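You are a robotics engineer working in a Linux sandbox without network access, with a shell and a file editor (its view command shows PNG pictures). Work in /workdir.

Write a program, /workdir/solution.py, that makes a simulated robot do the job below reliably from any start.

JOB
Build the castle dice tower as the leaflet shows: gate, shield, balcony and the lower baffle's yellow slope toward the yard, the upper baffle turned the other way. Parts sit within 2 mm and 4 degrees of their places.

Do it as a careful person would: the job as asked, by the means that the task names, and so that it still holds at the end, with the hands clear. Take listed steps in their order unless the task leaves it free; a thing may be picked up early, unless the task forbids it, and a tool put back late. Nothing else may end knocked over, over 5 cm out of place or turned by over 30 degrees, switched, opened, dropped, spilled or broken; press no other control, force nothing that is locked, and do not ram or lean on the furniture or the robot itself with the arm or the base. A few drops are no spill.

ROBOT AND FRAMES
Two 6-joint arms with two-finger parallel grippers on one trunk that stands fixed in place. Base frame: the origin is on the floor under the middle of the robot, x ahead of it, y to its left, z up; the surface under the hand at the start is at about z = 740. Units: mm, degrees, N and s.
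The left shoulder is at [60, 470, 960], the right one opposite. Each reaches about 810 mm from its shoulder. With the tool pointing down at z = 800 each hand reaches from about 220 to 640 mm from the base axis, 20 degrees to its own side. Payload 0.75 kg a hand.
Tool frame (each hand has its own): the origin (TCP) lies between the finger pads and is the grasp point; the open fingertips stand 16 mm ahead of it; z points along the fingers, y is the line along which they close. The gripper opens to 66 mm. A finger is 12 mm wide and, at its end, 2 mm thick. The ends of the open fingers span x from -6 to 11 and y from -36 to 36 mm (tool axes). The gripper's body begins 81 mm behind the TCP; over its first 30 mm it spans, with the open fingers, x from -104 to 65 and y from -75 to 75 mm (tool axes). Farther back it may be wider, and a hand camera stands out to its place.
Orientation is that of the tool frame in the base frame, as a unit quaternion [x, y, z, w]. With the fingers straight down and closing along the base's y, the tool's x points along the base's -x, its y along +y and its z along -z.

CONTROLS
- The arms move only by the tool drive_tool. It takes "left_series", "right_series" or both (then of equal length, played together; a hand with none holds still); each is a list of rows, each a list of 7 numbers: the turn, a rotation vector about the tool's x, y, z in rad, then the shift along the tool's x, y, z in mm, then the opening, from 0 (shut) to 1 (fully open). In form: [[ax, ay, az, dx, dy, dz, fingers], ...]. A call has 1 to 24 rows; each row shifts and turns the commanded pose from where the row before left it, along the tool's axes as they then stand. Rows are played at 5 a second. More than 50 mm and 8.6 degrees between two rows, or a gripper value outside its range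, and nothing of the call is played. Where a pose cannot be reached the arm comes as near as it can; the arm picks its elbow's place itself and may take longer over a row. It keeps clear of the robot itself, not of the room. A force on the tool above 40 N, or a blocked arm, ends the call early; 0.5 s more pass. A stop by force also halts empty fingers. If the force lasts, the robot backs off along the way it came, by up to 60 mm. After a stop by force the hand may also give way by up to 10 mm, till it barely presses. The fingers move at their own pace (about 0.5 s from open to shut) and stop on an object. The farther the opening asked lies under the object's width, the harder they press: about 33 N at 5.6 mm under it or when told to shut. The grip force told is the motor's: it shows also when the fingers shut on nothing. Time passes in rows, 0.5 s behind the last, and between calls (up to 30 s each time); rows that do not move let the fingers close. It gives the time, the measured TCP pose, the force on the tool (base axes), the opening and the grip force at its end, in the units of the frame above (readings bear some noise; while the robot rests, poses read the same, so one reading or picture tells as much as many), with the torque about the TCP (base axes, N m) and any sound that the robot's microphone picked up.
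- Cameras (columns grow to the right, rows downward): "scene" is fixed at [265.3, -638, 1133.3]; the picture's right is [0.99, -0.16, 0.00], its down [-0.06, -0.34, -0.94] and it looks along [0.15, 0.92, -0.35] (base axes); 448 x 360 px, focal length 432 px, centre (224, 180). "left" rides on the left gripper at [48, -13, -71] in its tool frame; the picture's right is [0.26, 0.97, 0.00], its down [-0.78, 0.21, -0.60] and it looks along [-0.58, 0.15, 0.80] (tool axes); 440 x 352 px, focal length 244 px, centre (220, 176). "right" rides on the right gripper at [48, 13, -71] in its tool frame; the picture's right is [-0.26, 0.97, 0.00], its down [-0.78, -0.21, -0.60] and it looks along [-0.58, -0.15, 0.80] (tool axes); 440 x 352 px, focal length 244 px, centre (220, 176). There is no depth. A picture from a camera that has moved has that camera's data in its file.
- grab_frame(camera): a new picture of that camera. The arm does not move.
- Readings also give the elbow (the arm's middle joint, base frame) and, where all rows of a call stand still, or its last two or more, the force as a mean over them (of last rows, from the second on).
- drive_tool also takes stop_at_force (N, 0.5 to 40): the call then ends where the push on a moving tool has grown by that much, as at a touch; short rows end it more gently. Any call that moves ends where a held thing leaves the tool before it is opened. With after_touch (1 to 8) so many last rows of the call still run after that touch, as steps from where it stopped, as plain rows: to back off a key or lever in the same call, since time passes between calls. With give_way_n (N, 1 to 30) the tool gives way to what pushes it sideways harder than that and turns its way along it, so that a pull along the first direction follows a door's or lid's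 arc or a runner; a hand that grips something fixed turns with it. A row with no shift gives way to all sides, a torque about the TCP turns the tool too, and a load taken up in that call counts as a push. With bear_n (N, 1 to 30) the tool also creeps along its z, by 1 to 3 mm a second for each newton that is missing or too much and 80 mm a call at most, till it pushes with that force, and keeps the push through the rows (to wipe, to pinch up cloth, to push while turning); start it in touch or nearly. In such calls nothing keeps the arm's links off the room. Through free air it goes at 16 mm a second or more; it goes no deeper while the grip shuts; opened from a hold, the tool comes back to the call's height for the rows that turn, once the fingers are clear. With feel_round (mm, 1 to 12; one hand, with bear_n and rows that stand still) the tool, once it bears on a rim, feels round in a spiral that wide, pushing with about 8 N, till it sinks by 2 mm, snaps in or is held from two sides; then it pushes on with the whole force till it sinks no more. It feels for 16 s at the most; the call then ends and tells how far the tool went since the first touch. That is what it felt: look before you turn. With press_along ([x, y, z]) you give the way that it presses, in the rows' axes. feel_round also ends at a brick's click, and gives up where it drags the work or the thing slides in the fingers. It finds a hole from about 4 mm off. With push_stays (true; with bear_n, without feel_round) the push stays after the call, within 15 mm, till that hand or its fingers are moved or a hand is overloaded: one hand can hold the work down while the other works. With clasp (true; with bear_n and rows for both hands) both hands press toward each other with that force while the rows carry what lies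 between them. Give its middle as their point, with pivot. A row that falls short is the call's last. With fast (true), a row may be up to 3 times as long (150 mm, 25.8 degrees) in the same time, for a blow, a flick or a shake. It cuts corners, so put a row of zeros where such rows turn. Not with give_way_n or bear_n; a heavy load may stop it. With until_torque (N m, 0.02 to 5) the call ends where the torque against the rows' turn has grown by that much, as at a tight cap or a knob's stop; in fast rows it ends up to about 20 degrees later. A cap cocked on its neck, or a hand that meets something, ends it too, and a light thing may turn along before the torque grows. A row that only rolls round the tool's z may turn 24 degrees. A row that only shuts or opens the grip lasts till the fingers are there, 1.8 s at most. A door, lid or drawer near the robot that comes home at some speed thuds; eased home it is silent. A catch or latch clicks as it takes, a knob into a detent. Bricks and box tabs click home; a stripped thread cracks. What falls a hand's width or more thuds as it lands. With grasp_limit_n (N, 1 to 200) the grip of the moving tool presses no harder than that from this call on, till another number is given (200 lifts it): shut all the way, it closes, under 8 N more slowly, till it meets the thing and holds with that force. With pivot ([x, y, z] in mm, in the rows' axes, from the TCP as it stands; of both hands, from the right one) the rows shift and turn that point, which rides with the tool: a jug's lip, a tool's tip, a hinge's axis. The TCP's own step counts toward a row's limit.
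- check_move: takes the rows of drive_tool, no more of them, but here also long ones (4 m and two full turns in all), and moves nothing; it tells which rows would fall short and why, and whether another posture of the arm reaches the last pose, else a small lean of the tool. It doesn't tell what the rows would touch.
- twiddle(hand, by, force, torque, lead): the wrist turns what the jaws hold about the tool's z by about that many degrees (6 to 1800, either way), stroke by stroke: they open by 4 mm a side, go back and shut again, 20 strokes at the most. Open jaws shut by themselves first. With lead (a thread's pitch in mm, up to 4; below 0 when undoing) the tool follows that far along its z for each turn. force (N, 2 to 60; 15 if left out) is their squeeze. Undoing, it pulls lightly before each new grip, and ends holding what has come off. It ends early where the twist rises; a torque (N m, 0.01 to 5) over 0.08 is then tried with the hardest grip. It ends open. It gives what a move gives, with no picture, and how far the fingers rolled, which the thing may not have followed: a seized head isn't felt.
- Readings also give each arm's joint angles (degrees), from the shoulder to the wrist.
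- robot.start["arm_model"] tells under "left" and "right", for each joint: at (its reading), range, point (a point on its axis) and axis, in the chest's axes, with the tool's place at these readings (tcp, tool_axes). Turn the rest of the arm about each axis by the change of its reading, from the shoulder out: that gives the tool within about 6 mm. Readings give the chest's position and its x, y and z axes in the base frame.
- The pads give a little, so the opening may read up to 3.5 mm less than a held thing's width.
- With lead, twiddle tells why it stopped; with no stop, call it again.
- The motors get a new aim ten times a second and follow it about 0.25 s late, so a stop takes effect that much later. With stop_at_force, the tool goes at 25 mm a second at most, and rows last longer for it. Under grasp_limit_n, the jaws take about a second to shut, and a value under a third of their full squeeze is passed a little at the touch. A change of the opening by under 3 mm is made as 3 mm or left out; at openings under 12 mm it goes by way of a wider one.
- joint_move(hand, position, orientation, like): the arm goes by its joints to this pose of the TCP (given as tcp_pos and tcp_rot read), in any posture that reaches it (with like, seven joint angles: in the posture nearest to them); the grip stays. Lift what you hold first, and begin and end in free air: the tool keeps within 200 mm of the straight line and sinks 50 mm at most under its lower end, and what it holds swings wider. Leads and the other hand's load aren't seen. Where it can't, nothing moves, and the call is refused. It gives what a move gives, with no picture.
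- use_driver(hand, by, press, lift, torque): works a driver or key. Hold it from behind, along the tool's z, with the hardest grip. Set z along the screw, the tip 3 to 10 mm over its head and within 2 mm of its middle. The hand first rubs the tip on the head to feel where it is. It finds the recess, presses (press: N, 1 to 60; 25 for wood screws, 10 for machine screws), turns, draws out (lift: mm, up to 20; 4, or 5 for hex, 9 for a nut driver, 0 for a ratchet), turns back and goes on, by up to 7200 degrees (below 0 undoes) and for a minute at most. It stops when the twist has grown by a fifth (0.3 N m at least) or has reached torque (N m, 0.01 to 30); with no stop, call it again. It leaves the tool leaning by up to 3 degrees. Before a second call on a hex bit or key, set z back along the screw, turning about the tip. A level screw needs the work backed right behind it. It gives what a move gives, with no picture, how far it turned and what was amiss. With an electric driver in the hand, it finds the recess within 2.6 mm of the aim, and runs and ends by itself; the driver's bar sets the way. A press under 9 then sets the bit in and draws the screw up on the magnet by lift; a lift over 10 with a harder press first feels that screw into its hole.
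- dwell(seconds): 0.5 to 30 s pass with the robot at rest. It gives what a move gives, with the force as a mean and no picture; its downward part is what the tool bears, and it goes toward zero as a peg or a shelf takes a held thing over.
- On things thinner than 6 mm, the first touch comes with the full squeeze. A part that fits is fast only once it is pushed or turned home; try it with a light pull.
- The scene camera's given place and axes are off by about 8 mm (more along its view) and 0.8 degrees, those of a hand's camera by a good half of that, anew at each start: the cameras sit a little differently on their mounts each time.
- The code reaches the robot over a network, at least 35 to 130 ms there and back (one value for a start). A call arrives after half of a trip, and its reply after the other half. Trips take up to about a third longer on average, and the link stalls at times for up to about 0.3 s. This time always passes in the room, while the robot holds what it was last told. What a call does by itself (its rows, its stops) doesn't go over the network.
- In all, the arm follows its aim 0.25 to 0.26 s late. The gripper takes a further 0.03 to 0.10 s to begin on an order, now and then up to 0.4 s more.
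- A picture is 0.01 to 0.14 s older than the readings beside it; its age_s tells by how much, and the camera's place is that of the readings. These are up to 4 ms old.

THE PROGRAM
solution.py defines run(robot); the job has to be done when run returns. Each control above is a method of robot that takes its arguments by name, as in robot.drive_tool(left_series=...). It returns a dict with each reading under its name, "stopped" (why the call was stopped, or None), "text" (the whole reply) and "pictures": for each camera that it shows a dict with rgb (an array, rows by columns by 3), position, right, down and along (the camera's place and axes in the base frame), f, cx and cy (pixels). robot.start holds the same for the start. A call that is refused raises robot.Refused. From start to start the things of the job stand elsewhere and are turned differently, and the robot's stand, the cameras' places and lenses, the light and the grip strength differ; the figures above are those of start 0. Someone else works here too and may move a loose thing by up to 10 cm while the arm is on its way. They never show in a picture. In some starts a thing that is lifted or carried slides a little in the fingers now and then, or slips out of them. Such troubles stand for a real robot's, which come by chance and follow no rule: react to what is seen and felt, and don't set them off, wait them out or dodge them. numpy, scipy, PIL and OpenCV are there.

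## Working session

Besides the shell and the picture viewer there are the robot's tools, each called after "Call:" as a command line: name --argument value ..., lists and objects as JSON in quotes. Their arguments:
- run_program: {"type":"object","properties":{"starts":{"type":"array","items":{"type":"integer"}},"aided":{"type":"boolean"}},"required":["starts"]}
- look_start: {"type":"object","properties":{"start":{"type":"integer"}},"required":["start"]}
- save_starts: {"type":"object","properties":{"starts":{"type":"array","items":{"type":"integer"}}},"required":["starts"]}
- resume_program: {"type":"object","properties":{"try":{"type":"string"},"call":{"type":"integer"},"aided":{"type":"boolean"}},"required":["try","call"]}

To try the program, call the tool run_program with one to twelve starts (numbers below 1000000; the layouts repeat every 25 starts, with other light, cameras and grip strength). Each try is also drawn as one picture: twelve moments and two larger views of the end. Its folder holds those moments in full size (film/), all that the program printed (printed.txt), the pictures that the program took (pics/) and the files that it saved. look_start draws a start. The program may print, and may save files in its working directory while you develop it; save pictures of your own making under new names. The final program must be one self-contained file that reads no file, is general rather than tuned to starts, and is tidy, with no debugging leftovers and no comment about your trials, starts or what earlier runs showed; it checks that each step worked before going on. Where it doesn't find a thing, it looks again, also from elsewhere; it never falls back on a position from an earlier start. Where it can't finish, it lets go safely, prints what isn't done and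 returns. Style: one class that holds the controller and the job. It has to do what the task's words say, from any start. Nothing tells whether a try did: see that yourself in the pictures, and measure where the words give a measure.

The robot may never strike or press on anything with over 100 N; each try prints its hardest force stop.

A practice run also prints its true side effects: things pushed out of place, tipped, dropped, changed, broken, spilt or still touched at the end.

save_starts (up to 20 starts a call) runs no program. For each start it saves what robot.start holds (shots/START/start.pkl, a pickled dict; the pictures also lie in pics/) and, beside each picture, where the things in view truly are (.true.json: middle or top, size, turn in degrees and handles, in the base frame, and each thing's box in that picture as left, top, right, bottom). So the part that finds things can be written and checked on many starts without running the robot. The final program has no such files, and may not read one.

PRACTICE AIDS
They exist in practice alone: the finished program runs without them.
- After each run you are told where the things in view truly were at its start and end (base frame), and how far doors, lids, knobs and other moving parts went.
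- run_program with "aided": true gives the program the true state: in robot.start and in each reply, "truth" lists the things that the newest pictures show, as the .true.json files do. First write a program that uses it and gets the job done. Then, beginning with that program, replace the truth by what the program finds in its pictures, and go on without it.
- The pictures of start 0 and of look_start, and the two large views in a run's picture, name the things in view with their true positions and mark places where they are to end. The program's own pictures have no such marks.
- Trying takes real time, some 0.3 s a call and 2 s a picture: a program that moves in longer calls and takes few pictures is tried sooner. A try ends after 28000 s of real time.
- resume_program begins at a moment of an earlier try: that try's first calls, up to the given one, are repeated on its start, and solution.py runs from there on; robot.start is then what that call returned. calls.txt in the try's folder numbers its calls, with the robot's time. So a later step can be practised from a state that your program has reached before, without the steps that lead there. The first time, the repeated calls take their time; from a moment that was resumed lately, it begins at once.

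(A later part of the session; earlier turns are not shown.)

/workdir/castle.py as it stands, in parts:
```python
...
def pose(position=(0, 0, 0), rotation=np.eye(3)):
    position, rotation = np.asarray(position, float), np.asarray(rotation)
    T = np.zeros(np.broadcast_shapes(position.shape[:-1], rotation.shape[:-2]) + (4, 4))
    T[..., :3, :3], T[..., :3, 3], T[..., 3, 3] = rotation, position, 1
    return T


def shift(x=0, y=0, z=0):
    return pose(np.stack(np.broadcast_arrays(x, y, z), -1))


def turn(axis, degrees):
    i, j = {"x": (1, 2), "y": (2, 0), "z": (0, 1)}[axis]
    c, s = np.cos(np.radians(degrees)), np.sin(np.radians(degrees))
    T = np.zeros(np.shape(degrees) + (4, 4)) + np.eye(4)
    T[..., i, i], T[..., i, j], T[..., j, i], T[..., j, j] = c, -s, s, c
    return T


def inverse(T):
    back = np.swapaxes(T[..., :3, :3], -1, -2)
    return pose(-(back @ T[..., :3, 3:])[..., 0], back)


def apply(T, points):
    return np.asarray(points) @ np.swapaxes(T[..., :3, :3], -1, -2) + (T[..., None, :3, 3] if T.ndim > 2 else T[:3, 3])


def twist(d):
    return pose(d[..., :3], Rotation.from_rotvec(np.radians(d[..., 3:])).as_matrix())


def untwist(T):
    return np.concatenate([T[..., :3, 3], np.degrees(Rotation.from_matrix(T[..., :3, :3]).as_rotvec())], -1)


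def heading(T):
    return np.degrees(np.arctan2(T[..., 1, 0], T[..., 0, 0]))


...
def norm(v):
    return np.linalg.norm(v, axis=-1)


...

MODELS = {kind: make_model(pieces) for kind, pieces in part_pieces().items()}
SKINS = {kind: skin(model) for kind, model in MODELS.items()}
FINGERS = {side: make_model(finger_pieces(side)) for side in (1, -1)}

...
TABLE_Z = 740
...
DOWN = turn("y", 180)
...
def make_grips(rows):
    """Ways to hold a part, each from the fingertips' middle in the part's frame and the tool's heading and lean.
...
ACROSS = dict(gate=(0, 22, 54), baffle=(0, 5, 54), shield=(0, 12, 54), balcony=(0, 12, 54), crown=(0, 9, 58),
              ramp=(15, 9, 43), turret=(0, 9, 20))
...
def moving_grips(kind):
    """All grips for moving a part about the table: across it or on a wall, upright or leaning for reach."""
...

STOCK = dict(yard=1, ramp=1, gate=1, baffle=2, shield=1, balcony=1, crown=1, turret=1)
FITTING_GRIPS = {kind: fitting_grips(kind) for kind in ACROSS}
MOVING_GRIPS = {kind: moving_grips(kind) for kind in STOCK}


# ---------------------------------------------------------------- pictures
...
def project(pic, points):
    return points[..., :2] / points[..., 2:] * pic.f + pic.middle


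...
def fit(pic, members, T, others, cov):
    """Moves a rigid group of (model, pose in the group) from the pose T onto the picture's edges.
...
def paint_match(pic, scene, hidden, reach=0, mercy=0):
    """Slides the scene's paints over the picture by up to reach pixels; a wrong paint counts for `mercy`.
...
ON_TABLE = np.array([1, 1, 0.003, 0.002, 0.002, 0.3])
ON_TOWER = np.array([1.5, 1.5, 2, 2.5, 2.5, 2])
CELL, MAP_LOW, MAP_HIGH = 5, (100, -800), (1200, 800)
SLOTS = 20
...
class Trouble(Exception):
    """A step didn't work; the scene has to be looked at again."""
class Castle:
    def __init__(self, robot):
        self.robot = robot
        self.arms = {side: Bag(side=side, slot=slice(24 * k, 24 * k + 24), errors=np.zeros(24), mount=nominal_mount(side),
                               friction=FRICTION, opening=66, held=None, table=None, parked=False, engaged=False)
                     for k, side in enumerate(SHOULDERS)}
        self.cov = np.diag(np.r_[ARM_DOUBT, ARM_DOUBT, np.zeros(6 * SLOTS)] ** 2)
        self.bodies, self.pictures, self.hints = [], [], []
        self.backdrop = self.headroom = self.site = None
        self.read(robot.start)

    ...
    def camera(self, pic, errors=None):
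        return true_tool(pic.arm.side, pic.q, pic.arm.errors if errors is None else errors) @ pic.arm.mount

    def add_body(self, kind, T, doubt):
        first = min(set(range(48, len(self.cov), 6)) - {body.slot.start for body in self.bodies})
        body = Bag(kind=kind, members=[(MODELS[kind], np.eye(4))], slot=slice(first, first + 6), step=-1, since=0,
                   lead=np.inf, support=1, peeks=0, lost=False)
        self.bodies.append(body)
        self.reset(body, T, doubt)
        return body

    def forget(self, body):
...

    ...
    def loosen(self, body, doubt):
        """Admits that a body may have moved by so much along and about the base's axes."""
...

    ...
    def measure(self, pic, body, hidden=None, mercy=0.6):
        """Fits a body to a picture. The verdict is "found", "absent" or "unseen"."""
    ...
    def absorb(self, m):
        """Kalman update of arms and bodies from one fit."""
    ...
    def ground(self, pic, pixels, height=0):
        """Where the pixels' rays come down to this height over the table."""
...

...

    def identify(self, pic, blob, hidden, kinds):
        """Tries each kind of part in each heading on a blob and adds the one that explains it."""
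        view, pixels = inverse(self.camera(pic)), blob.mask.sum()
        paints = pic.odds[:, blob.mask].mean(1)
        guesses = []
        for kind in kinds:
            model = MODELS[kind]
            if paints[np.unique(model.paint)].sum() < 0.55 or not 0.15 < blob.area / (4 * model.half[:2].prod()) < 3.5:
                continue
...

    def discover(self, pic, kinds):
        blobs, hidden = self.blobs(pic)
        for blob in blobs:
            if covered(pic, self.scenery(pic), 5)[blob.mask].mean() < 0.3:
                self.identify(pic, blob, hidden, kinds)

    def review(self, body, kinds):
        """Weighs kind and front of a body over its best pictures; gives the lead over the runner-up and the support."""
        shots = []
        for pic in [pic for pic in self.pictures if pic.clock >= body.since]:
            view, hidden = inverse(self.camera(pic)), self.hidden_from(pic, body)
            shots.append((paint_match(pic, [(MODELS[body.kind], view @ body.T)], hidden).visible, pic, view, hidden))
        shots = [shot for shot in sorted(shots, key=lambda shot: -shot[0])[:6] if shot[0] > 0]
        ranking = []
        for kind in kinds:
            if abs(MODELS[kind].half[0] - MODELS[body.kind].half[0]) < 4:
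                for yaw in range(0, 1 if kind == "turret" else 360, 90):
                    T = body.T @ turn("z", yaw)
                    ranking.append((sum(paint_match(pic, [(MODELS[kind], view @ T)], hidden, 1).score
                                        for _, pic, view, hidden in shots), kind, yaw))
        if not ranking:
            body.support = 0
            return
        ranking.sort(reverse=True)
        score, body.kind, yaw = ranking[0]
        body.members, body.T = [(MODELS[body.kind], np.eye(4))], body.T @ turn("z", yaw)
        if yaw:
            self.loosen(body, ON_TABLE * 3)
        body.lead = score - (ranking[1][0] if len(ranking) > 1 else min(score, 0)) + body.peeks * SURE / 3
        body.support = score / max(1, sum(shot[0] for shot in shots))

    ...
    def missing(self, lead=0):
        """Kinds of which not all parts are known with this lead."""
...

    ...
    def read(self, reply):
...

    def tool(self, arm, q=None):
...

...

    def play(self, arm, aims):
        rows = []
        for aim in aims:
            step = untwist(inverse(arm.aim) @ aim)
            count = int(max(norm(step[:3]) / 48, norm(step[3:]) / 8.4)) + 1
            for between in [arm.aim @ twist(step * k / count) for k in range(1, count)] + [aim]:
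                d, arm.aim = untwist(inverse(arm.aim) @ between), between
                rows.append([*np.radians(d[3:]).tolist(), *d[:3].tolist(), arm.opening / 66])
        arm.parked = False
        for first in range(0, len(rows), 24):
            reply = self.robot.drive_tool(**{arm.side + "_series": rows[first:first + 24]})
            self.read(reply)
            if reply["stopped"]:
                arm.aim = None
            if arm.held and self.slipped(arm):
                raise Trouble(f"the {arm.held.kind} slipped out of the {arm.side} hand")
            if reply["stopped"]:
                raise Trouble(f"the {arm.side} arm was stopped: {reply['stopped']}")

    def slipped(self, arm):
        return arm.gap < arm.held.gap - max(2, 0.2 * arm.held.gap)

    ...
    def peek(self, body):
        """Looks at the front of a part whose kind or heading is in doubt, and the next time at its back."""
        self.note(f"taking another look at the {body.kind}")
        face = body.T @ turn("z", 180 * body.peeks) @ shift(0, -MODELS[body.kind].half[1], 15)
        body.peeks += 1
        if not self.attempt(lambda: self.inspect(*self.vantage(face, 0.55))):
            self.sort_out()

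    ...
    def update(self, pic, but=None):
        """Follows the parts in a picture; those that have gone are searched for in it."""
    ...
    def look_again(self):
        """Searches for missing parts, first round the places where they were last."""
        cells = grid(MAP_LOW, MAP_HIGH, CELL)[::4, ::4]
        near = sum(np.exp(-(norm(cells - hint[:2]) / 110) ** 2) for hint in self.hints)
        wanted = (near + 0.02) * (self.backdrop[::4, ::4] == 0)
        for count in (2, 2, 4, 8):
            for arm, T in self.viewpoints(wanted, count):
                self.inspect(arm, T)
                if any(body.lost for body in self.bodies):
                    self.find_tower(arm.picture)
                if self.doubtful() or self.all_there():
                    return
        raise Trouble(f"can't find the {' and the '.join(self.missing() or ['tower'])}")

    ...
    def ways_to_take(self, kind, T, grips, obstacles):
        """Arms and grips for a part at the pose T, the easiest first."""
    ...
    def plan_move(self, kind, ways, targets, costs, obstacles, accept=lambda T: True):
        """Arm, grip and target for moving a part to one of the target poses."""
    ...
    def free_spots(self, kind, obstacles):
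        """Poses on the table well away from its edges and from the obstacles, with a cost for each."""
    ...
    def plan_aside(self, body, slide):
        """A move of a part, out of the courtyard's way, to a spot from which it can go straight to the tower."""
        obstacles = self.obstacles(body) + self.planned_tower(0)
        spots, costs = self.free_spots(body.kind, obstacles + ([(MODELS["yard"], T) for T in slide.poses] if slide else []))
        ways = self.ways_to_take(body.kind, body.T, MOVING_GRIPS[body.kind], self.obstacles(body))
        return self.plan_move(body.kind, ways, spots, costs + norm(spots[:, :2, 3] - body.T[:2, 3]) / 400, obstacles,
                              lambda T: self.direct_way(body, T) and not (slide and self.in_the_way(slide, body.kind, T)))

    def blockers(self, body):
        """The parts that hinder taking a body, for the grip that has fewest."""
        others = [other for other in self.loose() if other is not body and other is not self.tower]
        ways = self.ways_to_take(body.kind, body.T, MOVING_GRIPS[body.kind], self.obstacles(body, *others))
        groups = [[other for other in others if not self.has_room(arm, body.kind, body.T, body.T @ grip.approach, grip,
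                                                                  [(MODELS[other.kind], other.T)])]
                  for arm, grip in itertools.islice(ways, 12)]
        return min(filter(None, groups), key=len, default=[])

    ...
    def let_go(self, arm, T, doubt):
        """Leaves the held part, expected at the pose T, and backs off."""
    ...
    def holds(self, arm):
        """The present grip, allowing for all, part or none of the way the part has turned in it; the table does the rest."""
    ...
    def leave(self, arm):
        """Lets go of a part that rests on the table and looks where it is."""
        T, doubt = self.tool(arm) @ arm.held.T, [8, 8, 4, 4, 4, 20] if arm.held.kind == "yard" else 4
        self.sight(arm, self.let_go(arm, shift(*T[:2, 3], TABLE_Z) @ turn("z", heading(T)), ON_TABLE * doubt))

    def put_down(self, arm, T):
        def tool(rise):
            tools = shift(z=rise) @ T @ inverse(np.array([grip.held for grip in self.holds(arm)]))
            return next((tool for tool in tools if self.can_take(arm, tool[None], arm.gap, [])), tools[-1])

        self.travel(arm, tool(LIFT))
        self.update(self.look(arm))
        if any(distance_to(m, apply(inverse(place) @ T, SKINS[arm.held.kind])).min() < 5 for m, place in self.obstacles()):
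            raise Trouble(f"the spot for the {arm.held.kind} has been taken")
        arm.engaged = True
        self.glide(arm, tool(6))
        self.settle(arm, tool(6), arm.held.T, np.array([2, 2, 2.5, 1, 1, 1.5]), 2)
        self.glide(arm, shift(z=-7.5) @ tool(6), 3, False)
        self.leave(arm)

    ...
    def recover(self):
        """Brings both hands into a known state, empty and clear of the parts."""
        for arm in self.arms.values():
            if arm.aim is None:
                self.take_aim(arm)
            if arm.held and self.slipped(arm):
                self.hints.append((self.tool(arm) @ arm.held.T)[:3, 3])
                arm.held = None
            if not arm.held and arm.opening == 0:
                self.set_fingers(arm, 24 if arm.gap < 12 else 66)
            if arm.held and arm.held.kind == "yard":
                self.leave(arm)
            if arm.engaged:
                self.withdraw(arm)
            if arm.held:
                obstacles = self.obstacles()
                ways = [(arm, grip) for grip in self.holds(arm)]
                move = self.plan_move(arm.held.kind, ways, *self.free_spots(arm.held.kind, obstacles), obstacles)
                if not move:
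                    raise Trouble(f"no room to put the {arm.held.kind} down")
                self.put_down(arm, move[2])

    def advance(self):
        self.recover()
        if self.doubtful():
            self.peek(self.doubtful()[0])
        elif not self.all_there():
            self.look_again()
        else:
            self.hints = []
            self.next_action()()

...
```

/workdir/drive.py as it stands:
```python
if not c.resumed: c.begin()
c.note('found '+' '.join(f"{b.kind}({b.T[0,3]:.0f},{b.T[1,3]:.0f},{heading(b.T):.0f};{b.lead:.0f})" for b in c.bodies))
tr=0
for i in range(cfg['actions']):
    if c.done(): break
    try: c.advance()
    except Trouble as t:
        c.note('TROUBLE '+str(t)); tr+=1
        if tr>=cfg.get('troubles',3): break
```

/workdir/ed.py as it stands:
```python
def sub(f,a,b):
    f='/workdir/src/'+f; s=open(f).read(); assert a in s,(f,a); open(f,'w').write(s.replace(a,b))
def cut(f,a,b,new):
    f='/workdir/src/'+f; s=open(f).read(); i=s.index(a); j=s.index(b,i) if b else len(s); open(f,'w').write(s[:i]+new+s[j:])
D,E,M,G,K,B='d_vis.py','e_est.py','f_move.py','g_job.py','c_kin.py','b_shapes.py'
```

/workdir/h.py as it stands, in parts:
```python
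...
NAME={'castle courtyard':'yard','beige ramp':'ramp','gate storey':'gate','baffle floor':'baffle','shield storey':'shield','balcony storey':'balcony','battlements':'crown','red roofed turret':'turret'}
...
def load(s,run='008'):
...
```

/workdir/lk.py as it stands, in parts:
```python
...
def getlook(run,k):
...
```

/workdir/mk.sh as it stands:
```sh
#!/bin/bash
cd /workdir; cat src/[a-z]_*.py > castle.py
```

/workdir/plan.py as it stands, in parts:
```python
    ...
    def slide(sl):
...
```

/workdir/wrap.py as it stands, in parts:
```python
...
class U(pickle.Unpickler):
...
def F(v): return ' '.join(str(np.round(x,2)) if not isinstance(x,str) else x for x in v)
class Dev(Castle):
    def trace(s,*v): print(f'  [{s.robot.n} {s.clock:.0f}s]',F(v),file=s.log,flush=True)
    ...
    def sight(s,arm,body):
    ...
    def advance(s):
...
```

View /workdir/tmp/a.png

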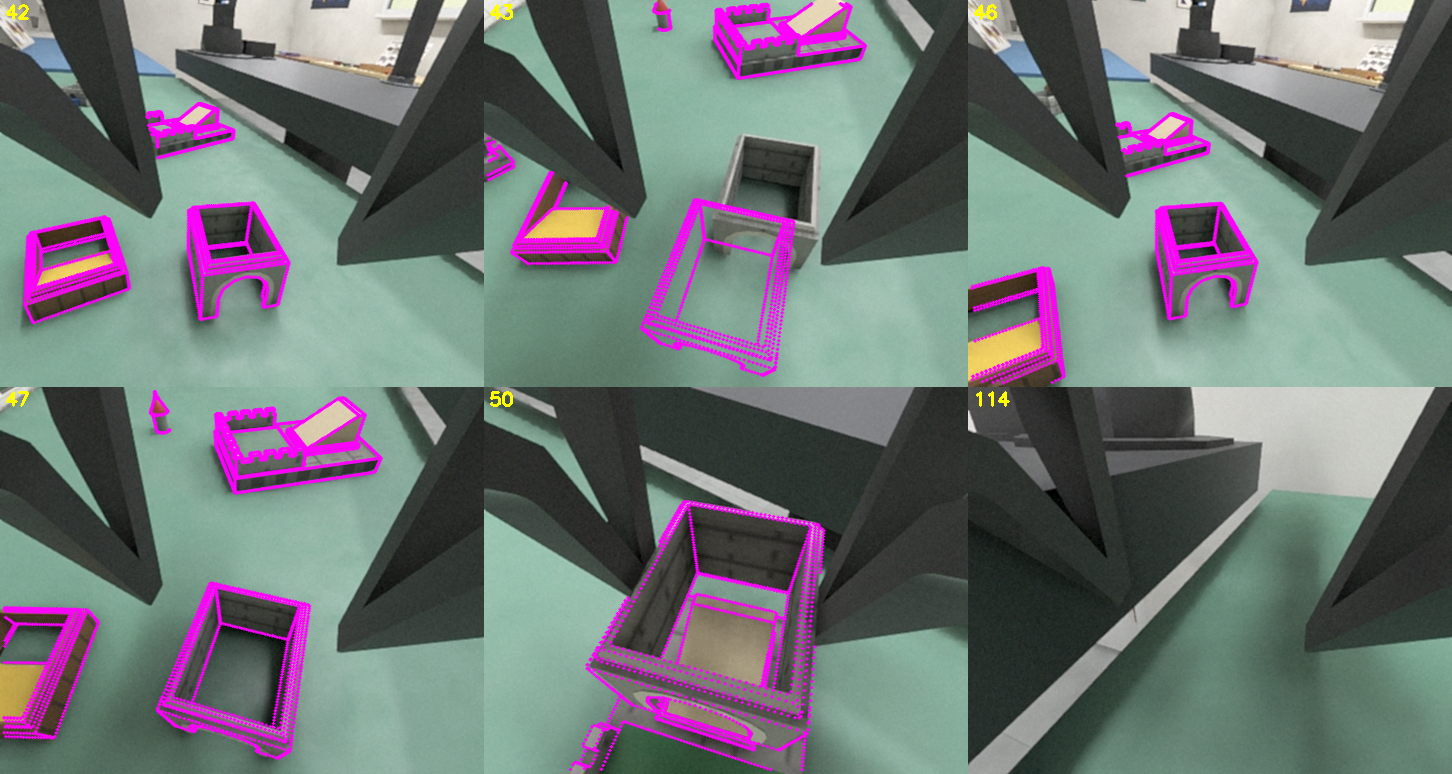

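```bash
cd /workdir && cat > t26.py <<'E'
from wrap import *
def tr(run,k): return U(open(f'/workdir/runs/{run}/look{k:03d}.pkl','rb')).load()
if __name__=='__main__':
  for run,ks in (('028_start26',(30,36,42,50,52,70,100,111,112,114,115)),('028_start36',(22,23,24))):
    for k in ks:
        c=tr(run,k); a=c['raw'].arm; print(run,k,untwist(inverse(a.aim)@a.reading).round(0))
  run='028_start35'; seen=set()
  for f in sorted(glob.glob(f'runs/{run}/look*.pkl'))[-30:]:
    c=tr(run,int(f[-7:-4])); t=c['truth']; t=t['things'] if isinstance(t,dict) and 'things' in t else t
    for x in t:
        if ('baffle' in x['name'] or 'yard' in x['name']) and str(x) not in seen: seen.add(str(x)); print(f[-7:-4],x)
E
python t26.py; show(){ awk -v a=$2 -v b=$3 '{n=$1; gsub(/\[/,"",n); if (n+0>=a && n+0<=b) print}' runs/$1/log.txt | grep -v settle | cut -c1-${4:-170}; }; show 028_start33 69 88 | grep -i "yard\|look"; show 028_start34 48 64| grep -i "yard\|look"; sed -n 76,84p runs/028_start33/calls.txt; sed -n 55,60p runs/028_start34/calls.txt
```

```text
028_start26 30 [ 2. -6.  9.  2.  0.  0.]
028_start26 36 [ 1.  1. 10. -0.  2.  0.]
028_start26 42 [ 2. -3.  8.  1. -1. -1.]
028_start26 50 [ 1. -6. 12.  2. -0. -0.]
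028_start26 52 [-0. -1.  4.  0. -0. -0.]
028_start26 70 [-0. -6. 17.  2. -0.  0.]
028_start26 100 [ 3.  1. 11. -0.  2. -0.]
028_start26 111 [ 2.  8. 24. -3.  1.  0.]
028_start26 112 [ 39. -25.  45.  -3.   3. -57.]
028_start26 114 [ -52. -377.  102.   79.   -6.  132.]
028_start26 115 [ 2.  5. 16. -1.  1. -0.]
028_start36 22 [21. -6. 19.  2.  1. -1.]
028_start36 23 [ -3. 201.  66.  44. -11.  59.]
028_start36 24 [ 1. -0.  3.  0.  1.  0.]
076 {'name': 'castle courtyard', 'centre': [283.0, 32.0, 754.0], 'size': [96.0, 152.0, 29.0], 'yaw': -170.0, 'tilt': 0, 'foot_top_z': [740.0, 769.0]}
076 {'name': 'baffle floor', 'centre': [500.0, 123.0, 751.0], 'size': [54.0, 66.0, 21.0], 'yaw': -91.0, 'tilt': 180, 'foot_top_z': [740.0, 761.0]}
076 {'name': 'baffle floor', 'centre': [288.0, -1.0, 806.0], 'size': [54.0, 66.0, 21.0], 'yaw': -170.0, 'tilt': 0, 'foot_top_z': [796.0, 817.0]}
  [69 120s] look10
[69 120s 155r] sliding the yard with the left hand
  [73 134s] look11
  [73 134s]      yard found 0.54 0.95 2559 [-1.24  0.74  0.56  0.36  0.21 -0.1 ]
  [80 143s] look12
  [80 143s]      yard found 0.42 0.98 1772 [-0.2  -1.59 -0.14  0.    0.38  0.28]
[82 150s 185r] TROUBLE the yard slipped out of the left hand
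  [88 164s] look13
  [48 87s] look4
  [48 87s]      yard found 0.55 0.85 1506 [ 0.27  0.43 -0.7  -0.6  -0.24  0.19]
[48 87s 125r] sliding the yard with the left hand
  [52 98s] look5
  [52 98s]      yard found 0.6 0.92 2952 [ 1.65  0.59  0.87 -0.03 -0.03 -0.26]
  [56 103s] look6
  [56 103s]      yard found 0.53 0.93 2304 [0.2  0.28 0.32 0.11 0.02 0.13]
[58 111s 151r] TROUBLE the yard slipped out of the left hand
  [64 122s] look7
76 138.9 s drive_tool
77 140.3 s drive_tool
78 141.7 s drive_tool
79 143.0 s drive_tool
80 143.1 s grab_frame
81 144.6 s drive_tool
82 150.1 s drive_tool
83 150.9 s joint_move
84 152.6 s drive_tool
55 103.3 s drive_tool
56 103.4 s grab_frame
57 105.0 s drive_tool
58 111.0 s drive_tool
59 111.8 s joint_move
60 113.3 s drive_tool
```

```bash
cd /workdir && cat > show.sh <<'E'
#!/bin/bash
awk -v a=$2 -v b=$3 '{n=$1; gsub(/\[/,"",n); if (n+0>=a && n+0<=b) print}' /workdir/runs/$1/log.txt | sed 's/  */ /g' | cut -c1-${4:-170}
E
chmod +x show.sh; ./show.sh 028_start26 206 253; python lk.py 028_start26 tmp/a.png 1.6 2 51 52 52r 61
```

```text
 [206 373s] look51 held 0.37 [-0.07 0.02 0.03 -0.1 -0.1 0.05]
 [206 373s] yard found 0.49 0.88 1547 [-0.07 0.15 -0.42 -0.3 0.33 -0.09]
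 [209 378s] settle 3 [ 1.45 1.25 -4.94 0.23 -0.43 -0.31] > [ 0.42 -0.04 -1.51 0.27 -0.09 0.04] 0.67
 [210 380s] settle 0 [ 0.06 0.47 -0.8 0.04 -0.15 0.1 ] > [ 0.06 0.47 -0.8 0.04 -0.15 0.1 ] 0.71
 [212 383s] settle 1 [ 1.87 0.32 0.16 0.06 -0.03 0.13] > [-0.36 0.22 0.12 0.04 0.44 0.12] 0.44
 [215 388s] look52 held 0.38 [ 0.12 -0.01 -0.08 -0.08 -1.39 0.02]
 [215 388s] yard found 0.41 0.9 1311 [-0.05 0.1 -0.03 0.15 0.01 -0. ]
 [215 388s] standoff [-5.77 1.93 24.75 1.41 1.5 0.19]
 [215 388s] standoff [-5.77 1.93 24.75 1.41 1.5 0.19]
 [216 388s] look53 held 0.37 [ 0.03 0.01 -0. 0.06 0.05 -0.05]
 [216 388s] yard found 0.42 0.89 1320 [-0.09 0.13 -0.27 0.24 -0.17 0.01]
 [216 388s] TRY gate
 [216 388s] standoff [-5.68 1.83 24.77 1.35 1.44 0.23]
 [219 392s] look54 held 0.41 [-0.09 0.03 0.04 -0.07 -0.44 0.18]
 [219 392s] yard found 0.44 0.87 1503 [ 0.16 -0.09 0.31 0.37 0.03 0.01]
 [220 394s] settle 1 [-1.53 0.37 0.12 0.43 0.15 -0.12] > [-0.58 -0.89 0.26 0.14 -0.15 -0.13] 1.0
 [222 398s] settle 1 [ 0.74 1.81 0.45 0.28 -0.16 -0.06] > [-0.99 0.49 -0.45 0.26 0.31 -0.06] 0.91
 [224 400s] settle 1 [ 2.28 -0.17 -0.22 -0.08 -0.2 0.06] > [-0.01 -0.75 -0.45 -0.22 0.3 0.04] 0.68
 [227 406s] look55 held 0.44 [ 0.79 -0.04 -0.58 -0.35 -4.47 -0.34]
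 [227 406s] yard found 0.48 0.85 1231 [-0.01 0.14 0.11 -0.01 0.26 0.07]
 [227 406s] standoff [-5.1 0.79 23.27 4.26 1.78 0.69]
 [227 406s] standoff [-5.1 0.79 23.27 4.26 1.78 0.69]
 [228 406s] look56 held 0.43 [-0.02 0. -0. -0.02 -0.03 -0.01]
 [228 406s] yard found 0.47 0.86 1233 [-0.25 -0.06 0.08 0.09 0.44 -0. ]
 [228 406s] TRY gate
 [228 406s] standoff [-5.03 0.87 23.27 4.29 1.79 0.71]
 [231 410s] look57 held 0.43 [-0. 0. -0.08 0.16 -0.4 0.1 ]
 [231 410s] yard found 0.53 0.8 1647 [ 0.3 0. 0.24 0.15 -0.26 0.04]
 [231 410s] settle 0 [ 0.75 -0.2 1. 0.4 -0.13 0.22] > [ 0.75 -0.2 1. 0.4 -0.13 0.22] 0.89
 [232 412s] settle 0 [ 0.76 -0.77 -0.35 0.09 -0.19 -0.07] > [ 0.76 -0.77 -0.35 0.09 -0.19 -0.07] 0.83
 [234 415s] settle 1 [ 1.74 -0.15 1.7 -0.14 -0.14 -0.07] > [ 0.92 -0.38 0.02 -0.18 0.22 -0.11] 0.74
 [237 420s] look58 held 0.46 [ 0.65 -0.02 -0.34 0.06 -2.2 -0.27]
 [237 420s] yard found 0.49 0.81 1394 [-0.14 -0.13 -0.01 -0.12 -0.04 -0.06]
 [237 420s] standoff [-5.96 1.34 23.65 2.07 1.63 0.72]
 [237 420s] standoff [-5.96 1.34 23.65 2.07 1.63 0.72]
 [238 420s] look59 held 0.47 [ 0.03 -0. -0.02 -0.01 -0.04 0.02]
 [238 420s] yard found 0.5 0.81 1381 [ 0.03 -0.01 0.11 -0.13 0.08 0.04]
 [238 420s] TRY gate
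 [238 420s] standoff [-5.97 1.34 23.66 2.12 1.63 0.68]
 [241 425s] look60 held 0.46 [-0. -0.01 -0.05 0.1 0.14 0.06]
 [241 425s] yard found 0.52 0.76 1572 [ 0.01 0.05 0.47 0.3 0.17 -0.05]
 [242 427s] settle 1 [-0.84 -0.38 1.92 -0.26 0.09 -0.15] > [-0.87 0.07 1.79 -0.15 0.08 -0.03] 1.01
 [246 433s] settle 3 [-2.37 0.14 2.68 -0.03 0.53 -0.1 ] > [-1.43 0.28 2.99 0.04 0.42 0.25] 2.54
 [249 437s] settle 2 [0.52 0.11 3.17 0.08 0.04 0.08] > [-0.05 -0.11 1.35 0.03 -0.18 0.1 ] 1.05
 [252 442s] look61 held 0.42 [ 1.79 0.01 -0.99 -0.28 -8.6 -0.55]
 [252 442s] yard found 0.39 0.75 1023 [0.16 0.08 0.19 0.1 0.05 0.01]
 [252 442s] standoff [-4.59 2.4 22.11 8.42 1.49 1.22]
 [252 442s] standoff [-4.59 2.4 22.11 8.42 1.49 1.22]
 [253 442s] look62 held 0.42 [-0.01 -0.02 -0.01 0.13 0.25 0.09]
 [253 442s] yard found 0.39 0.75 1033 [-0.01 0.06 0.22 -0.01 0.39 0.05]
 [253 442s] TRY gate
 [253 442s] standoff [-4.5 2.24 22.11 8.18 1.33 1.14]
[253 442s 589r] TROUBLE the gate doesn't go in
```

View /workdir/tmp/a.png

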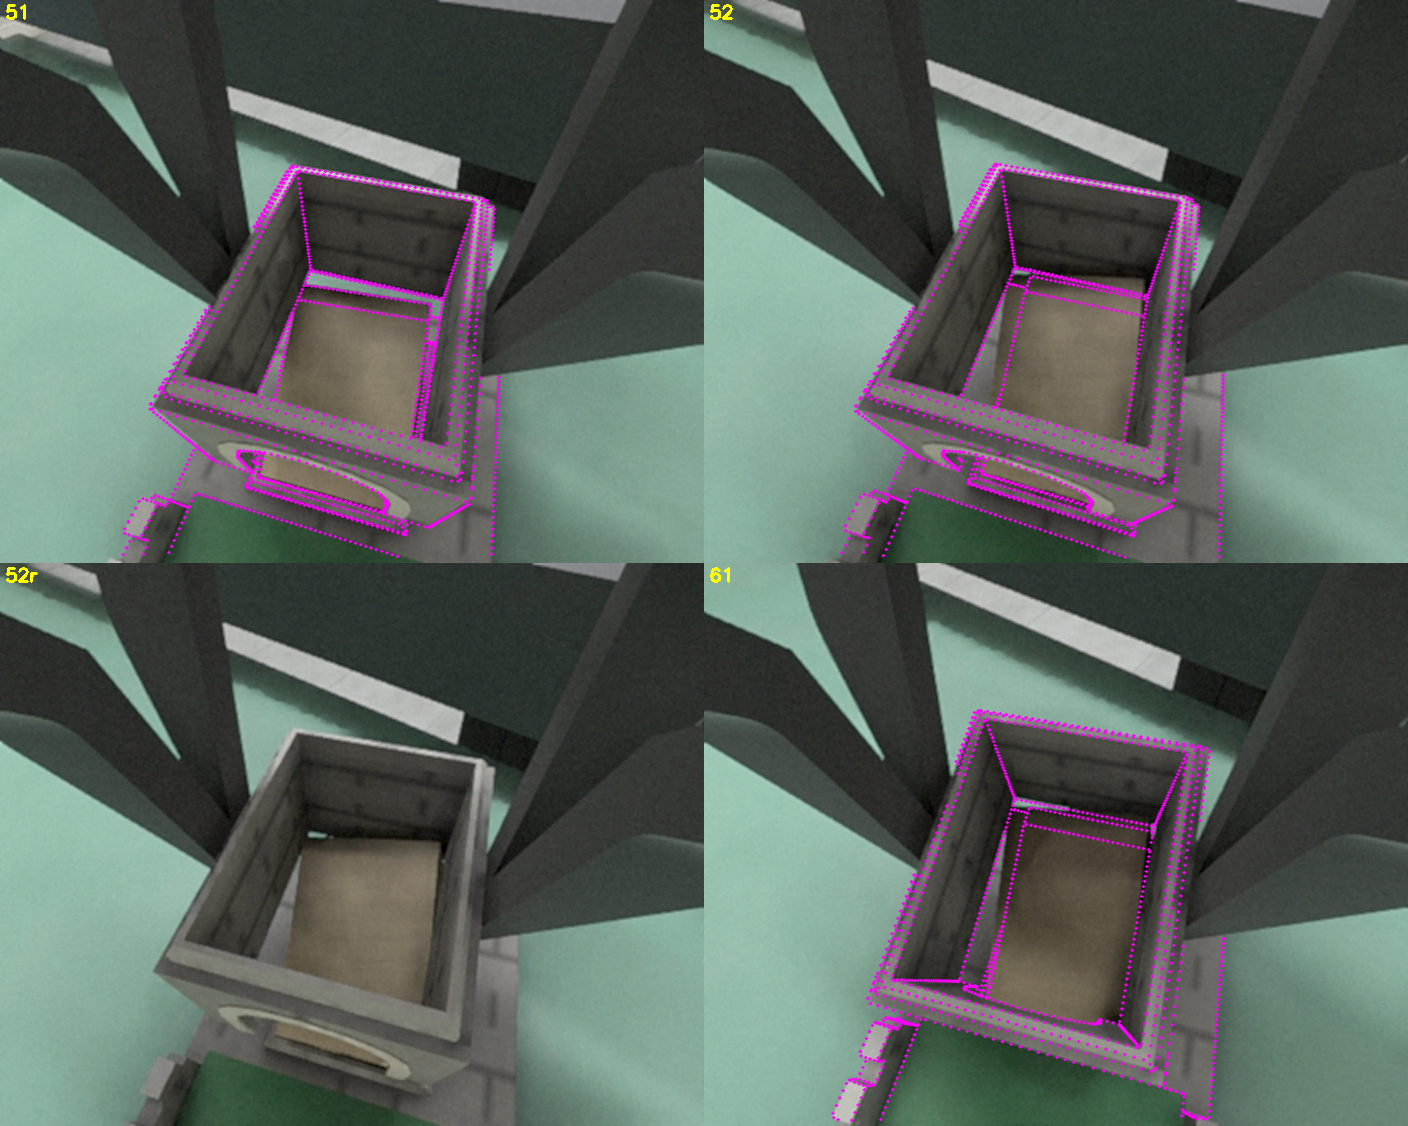

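```bash
cd /workdir && cp -r src tmp/src_ctx5 && python - <<'E'
from ed import *
# A: the aim is unknown unless all rows were played
cut(M,'    def play(self, arm, aims):','    def slipped(','''    def play(self, arm, aims):
        rows, last = [], arm.aim
        for aim in aims:
            step = untwist(inverse(last) @ aim)
            count = int(max(norm(step[:3]) / 48, norm(step[3:]) / 8.4)) + 1
            for between in [last @ twist(step * k / count) for k in range(1, count)] + [aim]:
                d, last = untwist(inverse(last) @ between), between
                rows.append([*np.radians(d[3:]).tolist(), *d[:3].tolist(), arm.opening / 66])
        arm.parked, arm.aim = False, None
        for first in range(0, len(rows), 24):
            reply = self.robot.drive_tool(**{arm.side + "_series": rows[first:first + 24]})
            self.read(reply)
            if arm.held and self.slipped(arm):
                raise Trouble(f"the {arm.held.kind} slipped out of the {arm.side} hand")
            if reply["stopped"]:
                raise Trouble(f"the {arm.side} arm was stopped: {reply['stopped']}")
        arm.aim = last

''')
# B: resting poses
sub(B,'''MODELS = {kind''','''def resting_poses(kind):
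    """How a part can lie on the table: upright, on its back, and in the other ways that it may land."""
    model = MODELS[kind]
    tumbles = dict(yard=[], turret=[("x", -84)], ramp=[("x", -90), ("x", 152)]).get(
        kind, [("x", -90), ("x", 90), ("x", 180), ("y", -90), ("y", 90)])
    turned = [turn(*tumble) @ pose(-model.centre) for tumble in tumbles]
    return [np.eye(4)] + [shift(z=-apply(T, model.corners)[:, 2].min()) @ T for T in turned]


def nearest_rest(kind, T):
    return max(RESTS[kind], key=lambda rest: rest[2, :3] @ T[2, :3])


MODELS = {kind''')
sub(B,'''FINGERS = {''','''RESTS = {kind: resting_poses(kind) for kind in MODELS}
FINGERS = {''')
sub(K,'''STOCK = dict(''','''def tumbling_grips(kind):
    """Grips across a part's middle from all sides, for standing it up."""
    y, _, width = ACROSS[kind]
    z = dict(gate=22, shield=15, balcony=15, turret=19).get(kind, 11)
    return make_grips([(0, y - 2.5 * way * np.sin(np.radians(lean)), z - 2.5 * np.cos(np.radians(lean)), 90 * way, lean, 0, 0,
                        width, min(66, width + 20), 0) for lean in range(-180, 180, 5) for way in (1, -1)])


STOCK = dict(''')
sub(K,'''MOVING_GRIPS = {kind: moving_grips(kind) for kind in STOCK}
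''','''MOVING_GRIPS = {kind: moving_grips(kind) for kind in STOCK}
TUMBLING_GRIPS = {kind: tumbling_grips(kind) + MOVING_GRIPS[kind] for kind in ACROSS}
''')
cut(E,'    def identify(self','    def discover(','''    def guesses(self, pic, blob, hidden, kind):
        """Scores and poses for a kind of part on a blob, in each heading and each way that it may lie."""
        model, view = MODELS[kind], inverse(self.camera(pic))
        paints = pic.odds[:, blob.mask].mean(1)
        if paints[np.unique(model.paint)].sum() < 0.55 or not 0.15 < blob.area / (4 * model.half[:2].prod()) < 3.5:
            return
        for rest in RESTS[kind][:None if kind in self.fallen else 1]:
            for yaw in range(0, 1 if kind == "turret" and rest[2, 2] == 1 else 360, 12):
                T = shift(*blob.centre[:2], TABLE_Z) @ turn("z", yaw) @ rest
                match = paint_match(pic, [(model, view @ T)], hidden, 0.5 * model.half.max() * pic.f / blob.distance)
                if match.visible > 0.6 * match.area:
                    centre = apply(T, model.centre)
                    moved = self.ground(pic, project(pic, apply(view, centre)) + match.shift, centre[2] - TABLE_Z)
                    yield match.score - 0.3 * (match.area - match.visible), kind, pose(moved - centre) @ T

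    def identify(self, pic, blob, hidden, kinds):
        """Fits the best guesses for a blob and adds the part that explains it."""
        guesses = [guess for kind in kinds for guess in self.guesses(pic, blob, hidden, kind)]
        tried, best, pixels = [], None, blob.mask.sum()
        for score, kind, T in sorted(guesses, key=lambda guess: -guess[0]):
            if score < 0.3 * pixels or len(tried) == (10 if self.fallen else 5):
                break
            if any(kind == other and norm(untwist(inverse(place) @ T)[3:]) < 30 for other, place in tried):
                continue
            tried.append((kind, T))
            body = self.add_body(kind, T, ON_TABLE * [3, 3, 1, 1, 1, 16] + ASKEW * (kind in self.fallen))
            m = self.measure(pic, body, hidden, mercy=0)
            self.forget(body)
            if m.verdict == "found" and m.match.visible > 0.7 * m.match.area and m.match.score > 0.6 * max(pixels, m.match.visible):
                merit = m.match.score / pixels + m.fit.quality
                self.trace("   guess", kind, T[2, :3], heading(T), m.match.score / pixels, m.fit.quality)
                if m.fit.quality > 0.33 and (best is None or merit > best[0]):
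                    best = merit, kind, T, m
        if best:
            _, kind, T, m = best
            body = self.add_body(kind, T, ON_TABLE * 40 + ASKEW * (kind in self.fallen))
            m.doubt = m.H @ self.cov @ m.H.T
            self.absorb(m)
            body.since, body.lead = pic.clock, 0

''')
sub(E,'''CELL, MAP_LOW''','''ASKEW = np.array([0, 0, 2, 4, 4, 0])
CELL, MAP_LOW''')
sub(E,'''self.bodies, self.pictures, self.hints = [], [], []''','''self.bodies, self.pictures, self.hints, self.fallen = [], [], [], set()''')
cut(E,'''        ranking = []
        for kind in kinds:''','''        body.lead = score''','''        ranking = []
        for kind in kinds:
            if abs(MODELS[kind].half[0] - MODELS[body.kind].half[0]) < 4:
                changes = turn("z", np.arange(0, 1 if kind == "turret" else 360, 90))
                if kind in self.fallen:
                    changes = np.vstack([changes, changes @ shift(z=2 * MODELS[kind].half[2]) @ DOWN])
                ranking += [(sum(paint_match(pic, [(MODELS[kind], view @ body.T @ change)], hidden, 1).score
                                 for _, pic, view, hidden in shots), kind, change) for change in changes]
        if not ranking:
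            body.support = 0
            return
        ranking.sort(key=lambda option: -option[0])
        score, body.kind, change = ranking[0]
        body.members, body.T = [(MODELS[body.kind], np.eye(4))], body.T @ change
        if not np.allclose(change, np.eye(4)):
            self.loosen(body, ON_TABLE * 3 + ASKEW * (body.kind in self.fallen))
''')
sub(M,'''        face = body.T @ turn("z", 180 * body.peeks) @ shift(0, -MODELS[body.kind].half[1], 15)
''','''        spot = body.T @ inverse(nearest_rest(body.kind, body.T))
        face = spot @ turn("z", 180 * body.peeks) @ shift(0, -MODELS[body.kind].half[1], 15)
''')
sub(G,'''        spots, costs = self.free_spots(body.kind, obstacles + ([(MODELS["yard"], T) for T in slide.poses] if slide else []))
''','''        spots, costs = self.free_spots(body.kind, obstacles + ([(MODELS["yard"], T) for T in slide.poses] if slide else []))
        if body.T[2, 2] < 0.8:
            return self.plan_righting(body, spots, costs)
''')
sub(G,'''    def blockers(self, body):''','''    def plan_righting(self, body, spots, costs):
        """A move that stands a fallen part up, or else lays it so that the next move gets it further."""
        kind, obstacles, onward = body.kind, self.obstacles(body), []
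        for rest in RESTS[kind][:2] + [nearest_rest(kind, body.T)]:
            grips = [grip for grip in TUMBLING_GRIPS[kind] if (rest @ inverse(grip.held))[2, 2] < -0.65]
            move = self.plan_move(kind, self.ways_to_take(kind, body.T, grips, obstacles), spots @ rest, costs, obstacles,
                                  lambda T: not onward or any(self.ways_to_take(kind, T, onward, obstacles)))
            if move:
                return move
            onward += grips
        return None

    def blockers(self, body):''')
sub(G,'''        T, doubt = self.tool(arm) @ arm.held.T, [8, 8, 4, 4, 4, 20] if arm.held.kind == "yard" else 4
        self.sight(arm, self.let_go(arm, shift(*T[:2, 3], TABLE_Z) @ turn("z", heading(T)), ON_TABLE * doubt))
''','''        T, doubt = self.tool(arm) @ arm.held.T, [8, 8, 4, 4, 4, 20] if arm.held.kind == "yard" else 4
        rest = nearest_rest(arm.held.kind, T)
        spot = T @ inverse(rest)
        self.sight(arm, self.let_go(arm, shift(*spot[:2, 3], TABLE_Z) @ turn("z", heading(spot)) @ rest, ON_TABLE * doubt))
''')
sub(G,'''                self.hints.append((self.tool(arm) @ arm.held.T)[:3, 3])
''','''                self.hints.append((self.tool(arm) @ arm.held.T)[:3, 3])
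                self.fallen |= {arm.held.kind} - {"yard"}
''')
cut(G,'''            if arm.held:
                obstacles = self.obstacles()''','''    def advance(self):''','''            if arm.held:
                self.put_down(arm, self.somewhere(arm))

''')
sub(G,'''    def put_down(self, arm, T):''','''    def somewhere(self, arm):
        """A pose on the table in which the held part can be left."""
        kind, obstacles = arm.held.kind, self.obstacles()
        spots, costs = self.free_spots(kind, obstacles)
        for rest in RESTS[kind]:
            move = self.plan_move(kind, [(arm, grip) for grip in self.holds(arm)], spots @ rest, costs, obstacles)
            if move:
                return move[2]
        raise Trouble(f"no room to put the {kind} down")

    def put_down(self, arm, T):''')
sub(G,'''        for count in (2, 2, 4, 8):
''','''        for count in (2, 2, 4, 8):
            if count > 2:
                self.fallen |= set(self.missing()) - {"yard"}
''')
E
./mk.sh; cat > t27.py <<'E'
# replay searches with fallen kinds
from wrap import *
from lk import getlook
def things(c):
    t=c.truth; return t['things'] if isinstance(t,dict) else t
run=sys.argv[1]; kinds=set(sys.argv[2].split(','))
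for k in sys.argv[3:]:
    c,pic=getlook(run,k); ck=sorted(glob.glob(f'runs/{run}/ck*.pkl'))[0]; c.backdrop=U(open(ck,'rb')).load()['backdrop']
    c.fallen=kinds; G=[]; c.trace=lambda *v: G.append(v)
    t0=time.time(); n={id(b) for b in c.bodies}; keep=list(c.bodies); c.update(pic)
    print('look',k,'%.1fs'%(time.time()-t0),[(x['centre'],x['yaw'],x['tilt']) for x in things(c) if NAME.get(x['name']) in kinds])
    for g in sorted(G,key=lambda g:-g[-1]-g[-2])[:3]: print(F(g))
    for b in c.bodies:
        if id(b) not in n: print('   =>',b.kind,apply(b.T,MODELS[b.kind].centre),b.T[2,:3],round(heading(b.T)),'lead',round(b.lead),round(b.support,2))
E
for r in 26:483 29:104 34:354 35:289 36:351; do ./show.sh 028_start${r%:*} ${r#*:} 999 | grep -m1 look; done; python -c "
from h import *
g=TUMBLING_GRIPS['gate']
for x in g[:144:17]: print(apply(x.approach,[3,0,13.5]))"
```

```text
 [487 863s] look125
 [108 216s] look19
 [358 623s] look80
 [293 511s] look70
 [355 632s] look82
[ 0.  0. 22.]
[-0.  0. 22.]
[-0.  0. 22.]
[-0.  0. 22.]
[-0. -0. 22.]
[ 0.  0. 22.]
[ 0.  0. 22.]
[ 0. -0. 22.]
[ 0.  0. 22.]
```

```bash
cd /workdir && (python t27.py 028_start26 turret 125 126 127 128; python t27.py 028_start29 ramp 19 20 21 22; python t27.py 028_start36 turret 82 83 84 85) > tmp/o1 2>&1 & (cd /workdir; python t27.py 028_start34 balcony 80 81 82 83 84;  python t27.py 028_start35 baffle 70 71 72 73 74 75 76 77 78 79 80 81 82) > /workdir/tmp/o2 2>&1; wait; cat /workdir/tmp/o1 /workdir/tmp/o2
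```

```text
look 125 0.5s [([473.0, -57.0, 750.0], -39.0, 83)]
   guess turret [ 0.   -0.99  0.1 ] 156.0 0.65 0.55
   => turret [475.44 -56.96 749.85] [ 0.  -1.   0.1] 158 lead 254 0.81
look 126 0.3s [([473.0, -57.0, 750.0], -39.0, 83)]
   guess turret [ 0.   -0.99  0.1 ] 156.0 0.68 0.55
   => turret [474.89 -57.89 750.  ] [ 0.  -1.   0.1] 158 lead 350 0.86
look 127 0.5s [([473.0, -57.0, 750.0], -39.0, 83)]
   guess turret [ 0.   -0.99  0.1 ] 156.0 0.65 0.53
   => turret [476.24 -56.49 749.71] [ 0.   -1.    0.09] 157 lead 194 0.8
look 128 0.2s [([473.0, -57.0, 750.0], -39.0, 83)]
   guess turret [ 0.   -0.99  0.1 ] 156.0 0.69 0.57
   => turret [476.43 -56.12 750.01] [-0.   -1.    0.09] 158 lead 386 0.86
look 19 0.7s [([515.0, 126.0, 767.0], 124.0, 90)]
   guess ramp [ 0. -1.  0.] 132.0 0.88 0.6
   guess ramp [ 0. -1.  0.] 96.0 0.88 0.58
   guess ramp [0. 0. 1.] -72.0 0.81 0.33
   => ramp [522.51 127.3  767.44] [-0.01 -1.   -0.01] 122 lead 69 0.9
look 20 0.2s [([515.0, 126.0, 767.0], 124.0, 90)]
look 21 0.3s [([515.0, 126.0, 767.0], 124.0, 90)]
look 22 0.7s [([515.0, 126.0, 767.0], 124.0, 90)]
   guess ramp [ 0. -1.  0.] 120.0 0.86 0.52
   guess ramp [0. 0. 1.] -24.0 0.86 0.52
   guess ramp [ 0. -1.  0.] 156.0 0.84 0.51
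   => ramp [523.08 125.11 768.26] [ 0.04 -1.    0.  ] 127 lead 9 0.92
look 82 0.4s [([432.0, 52.0, 750.0], 143.0, 85)]
   guess turret [ 0.   -0.99  0.1 ] 156.0 0.68 0.55
   => turret [423.74  56.69 750.5 ] [-0.   -0.99  0.11] 151 lead 297 0.84
look 83 0.5s [([432.0, 52.0, 750.0], 143.0, 85)]
   guess turret [ 0.   -0.99  0.1 ] 156.0 0.71 0.52
   guess turret [ 0.   -0.99  0.1 ] 120.0 0.71 0.5
   => turret [424.23  56.62 749.74] [ 0.   -1.    0.07] 151 lead 406 0.88
look 84 0.2s [([432.0, 52.0, 750.0], 143.0, 85)]
   guess turret [ 0.   -0.99  0.1 ] 156.0 0.76 0.52
   => turret [424.56  56.6  750.03] [-0.   -0.99  0.11] 152 lead 222 0.78
look 85 0.4s [([432.0, 52.0, 750.0], 143.0, 85)]
   guess turret [ 0.   -0.99  0.1 ] 156.0 0.62 0.46
   => turret [424.48  55.6  749.44] [ 0.   -1.    0.07] 152 lead 245 0.81
look 80 0.6s [([415.0, -60.0, 767.0], -19.0, 90)]
look 81 1.3s [([415.0, -60.0, 767.0], -19.0, 90)]
   guess balcony [1. 0. 0.] 156.0 0.92 0.59
   guess balcony [-1.  0.  0.] -24.0 0.82 0.51
   guess balcony [-1.  0.  0.] 156.0 0.82 0.4
   => balcony [404.96 -71.39 766.95] [ 1. -0. -0.] -61 lead 394 0.91
look 82 1.4s [([415.0, -60.0, 767.0], -19.0, 90)]
   guess balcony [1. 0. 0.] 156.0 0.9 0.52
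   guess balcony [-1.  0.  0.] -24.0 0.81 0.48
   guess balcony [1. 0. 0.] -24.0 0.83 0.41
   => balcony [405.28 -71.79 767.39] [ 1.    0.02 -0.  ] 60 lead 123 0.89
look 83 1.2s [([415.0, -60.0, 767.0], -19.0, 90)]
look 84 0.0s [([415.0, -60.0, 767.0], -19.0, 90)]
look 70 0.2s [([500.0, 123.0, 751.0], -91.0, 180), ([288.0, -1.0, 806.0], -170.0, 0)]
look 71 0.2s [([500.0, 123.0, 751.0], -91.0, 180), ([288.0, -1.0, 806.0], -170.0, 0)]
look 72 0.3s [([500.0, 123.0, 751.0], -91.0, 180), ([288.0, -1.0, 806.0], -170.0, 0)]
look 73 0.2s [([500.0, 123.0, 751.0], -91.0, 180), ([288.0, -1.0, 806.0], -170.0, 0)]
look 74 0.0s [([500.0, 123.0, 751.0], -91.0, 180), ([288.0, -1.0, 806.0], -170.0, 0)]
look 75 0.5s [([500.0, 123.0, 751.0], -91.0, 180), ([288.0, -1.0, 806.0], -170.0, 0)]
look 76 0.1s [([500.0, 123.0, 751.0], -91.0, 180), ([288.0, -1.0, 806.0], -170.0, 0)]
look 77 0.1s [([500.0, 123.0, 751.0], -91.0, 180), ([288.0, -1.0, 806.0], -170.0, 0)]
   guess turret [0. 0. 1.] 0.0 0.7 0.6
   => turret [ 370.96 -229.97  760.65] [ 0. -0.  1.] 0 lead 230 0.8
look 78 0.0s [([500.0, 123.0, 751.0], -91.0, 180), ([288.0, -1.0, 806.0], -170.0, 0)]
look 79 0.0s [([500.0, 123.0, 751.0], -91.0, 180), ([288.0, -1.0, 806.0], -170.0, 0)]
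look 80 0.9s [([500.0, 123.0, 751.0], -91.0, 180), ([288.0, -1.0, 806.0], -170.0, 0)]
look 81 0.6s [([500.0, 123.0, 751.0], -91.0, 180), ([288.0, -1.0, 806.0], -170.0, 0)]
   guess baffle [ 0.  0. -1.] -96.0 0.66 0.55
   => baffle [503.17 120.05 750.9 ] [ 0.07  0.01 -1.  ] -93 lead 263 0.78
look 82 0.0s [([500.0, 123.0, 751.0], -91.0, 180), ([288.0, -1.0, 806.0], -170.0, 0)]
```

```bash
cd /workdir && python lk.py 028_start35 tmp/a.png 1.2 3 70r 72r 81r && python lk.py 028_start29 tmp/b.png 1.2 3 19r 22r 24r && python -c "
import cv2,numpy as np
cv2.imwrite('tmp/a.png',np.vstack([cv2.imread('tmp/a.png'),cv2.imread('tmp/b.png')]))"
```

```text
(no output)
```

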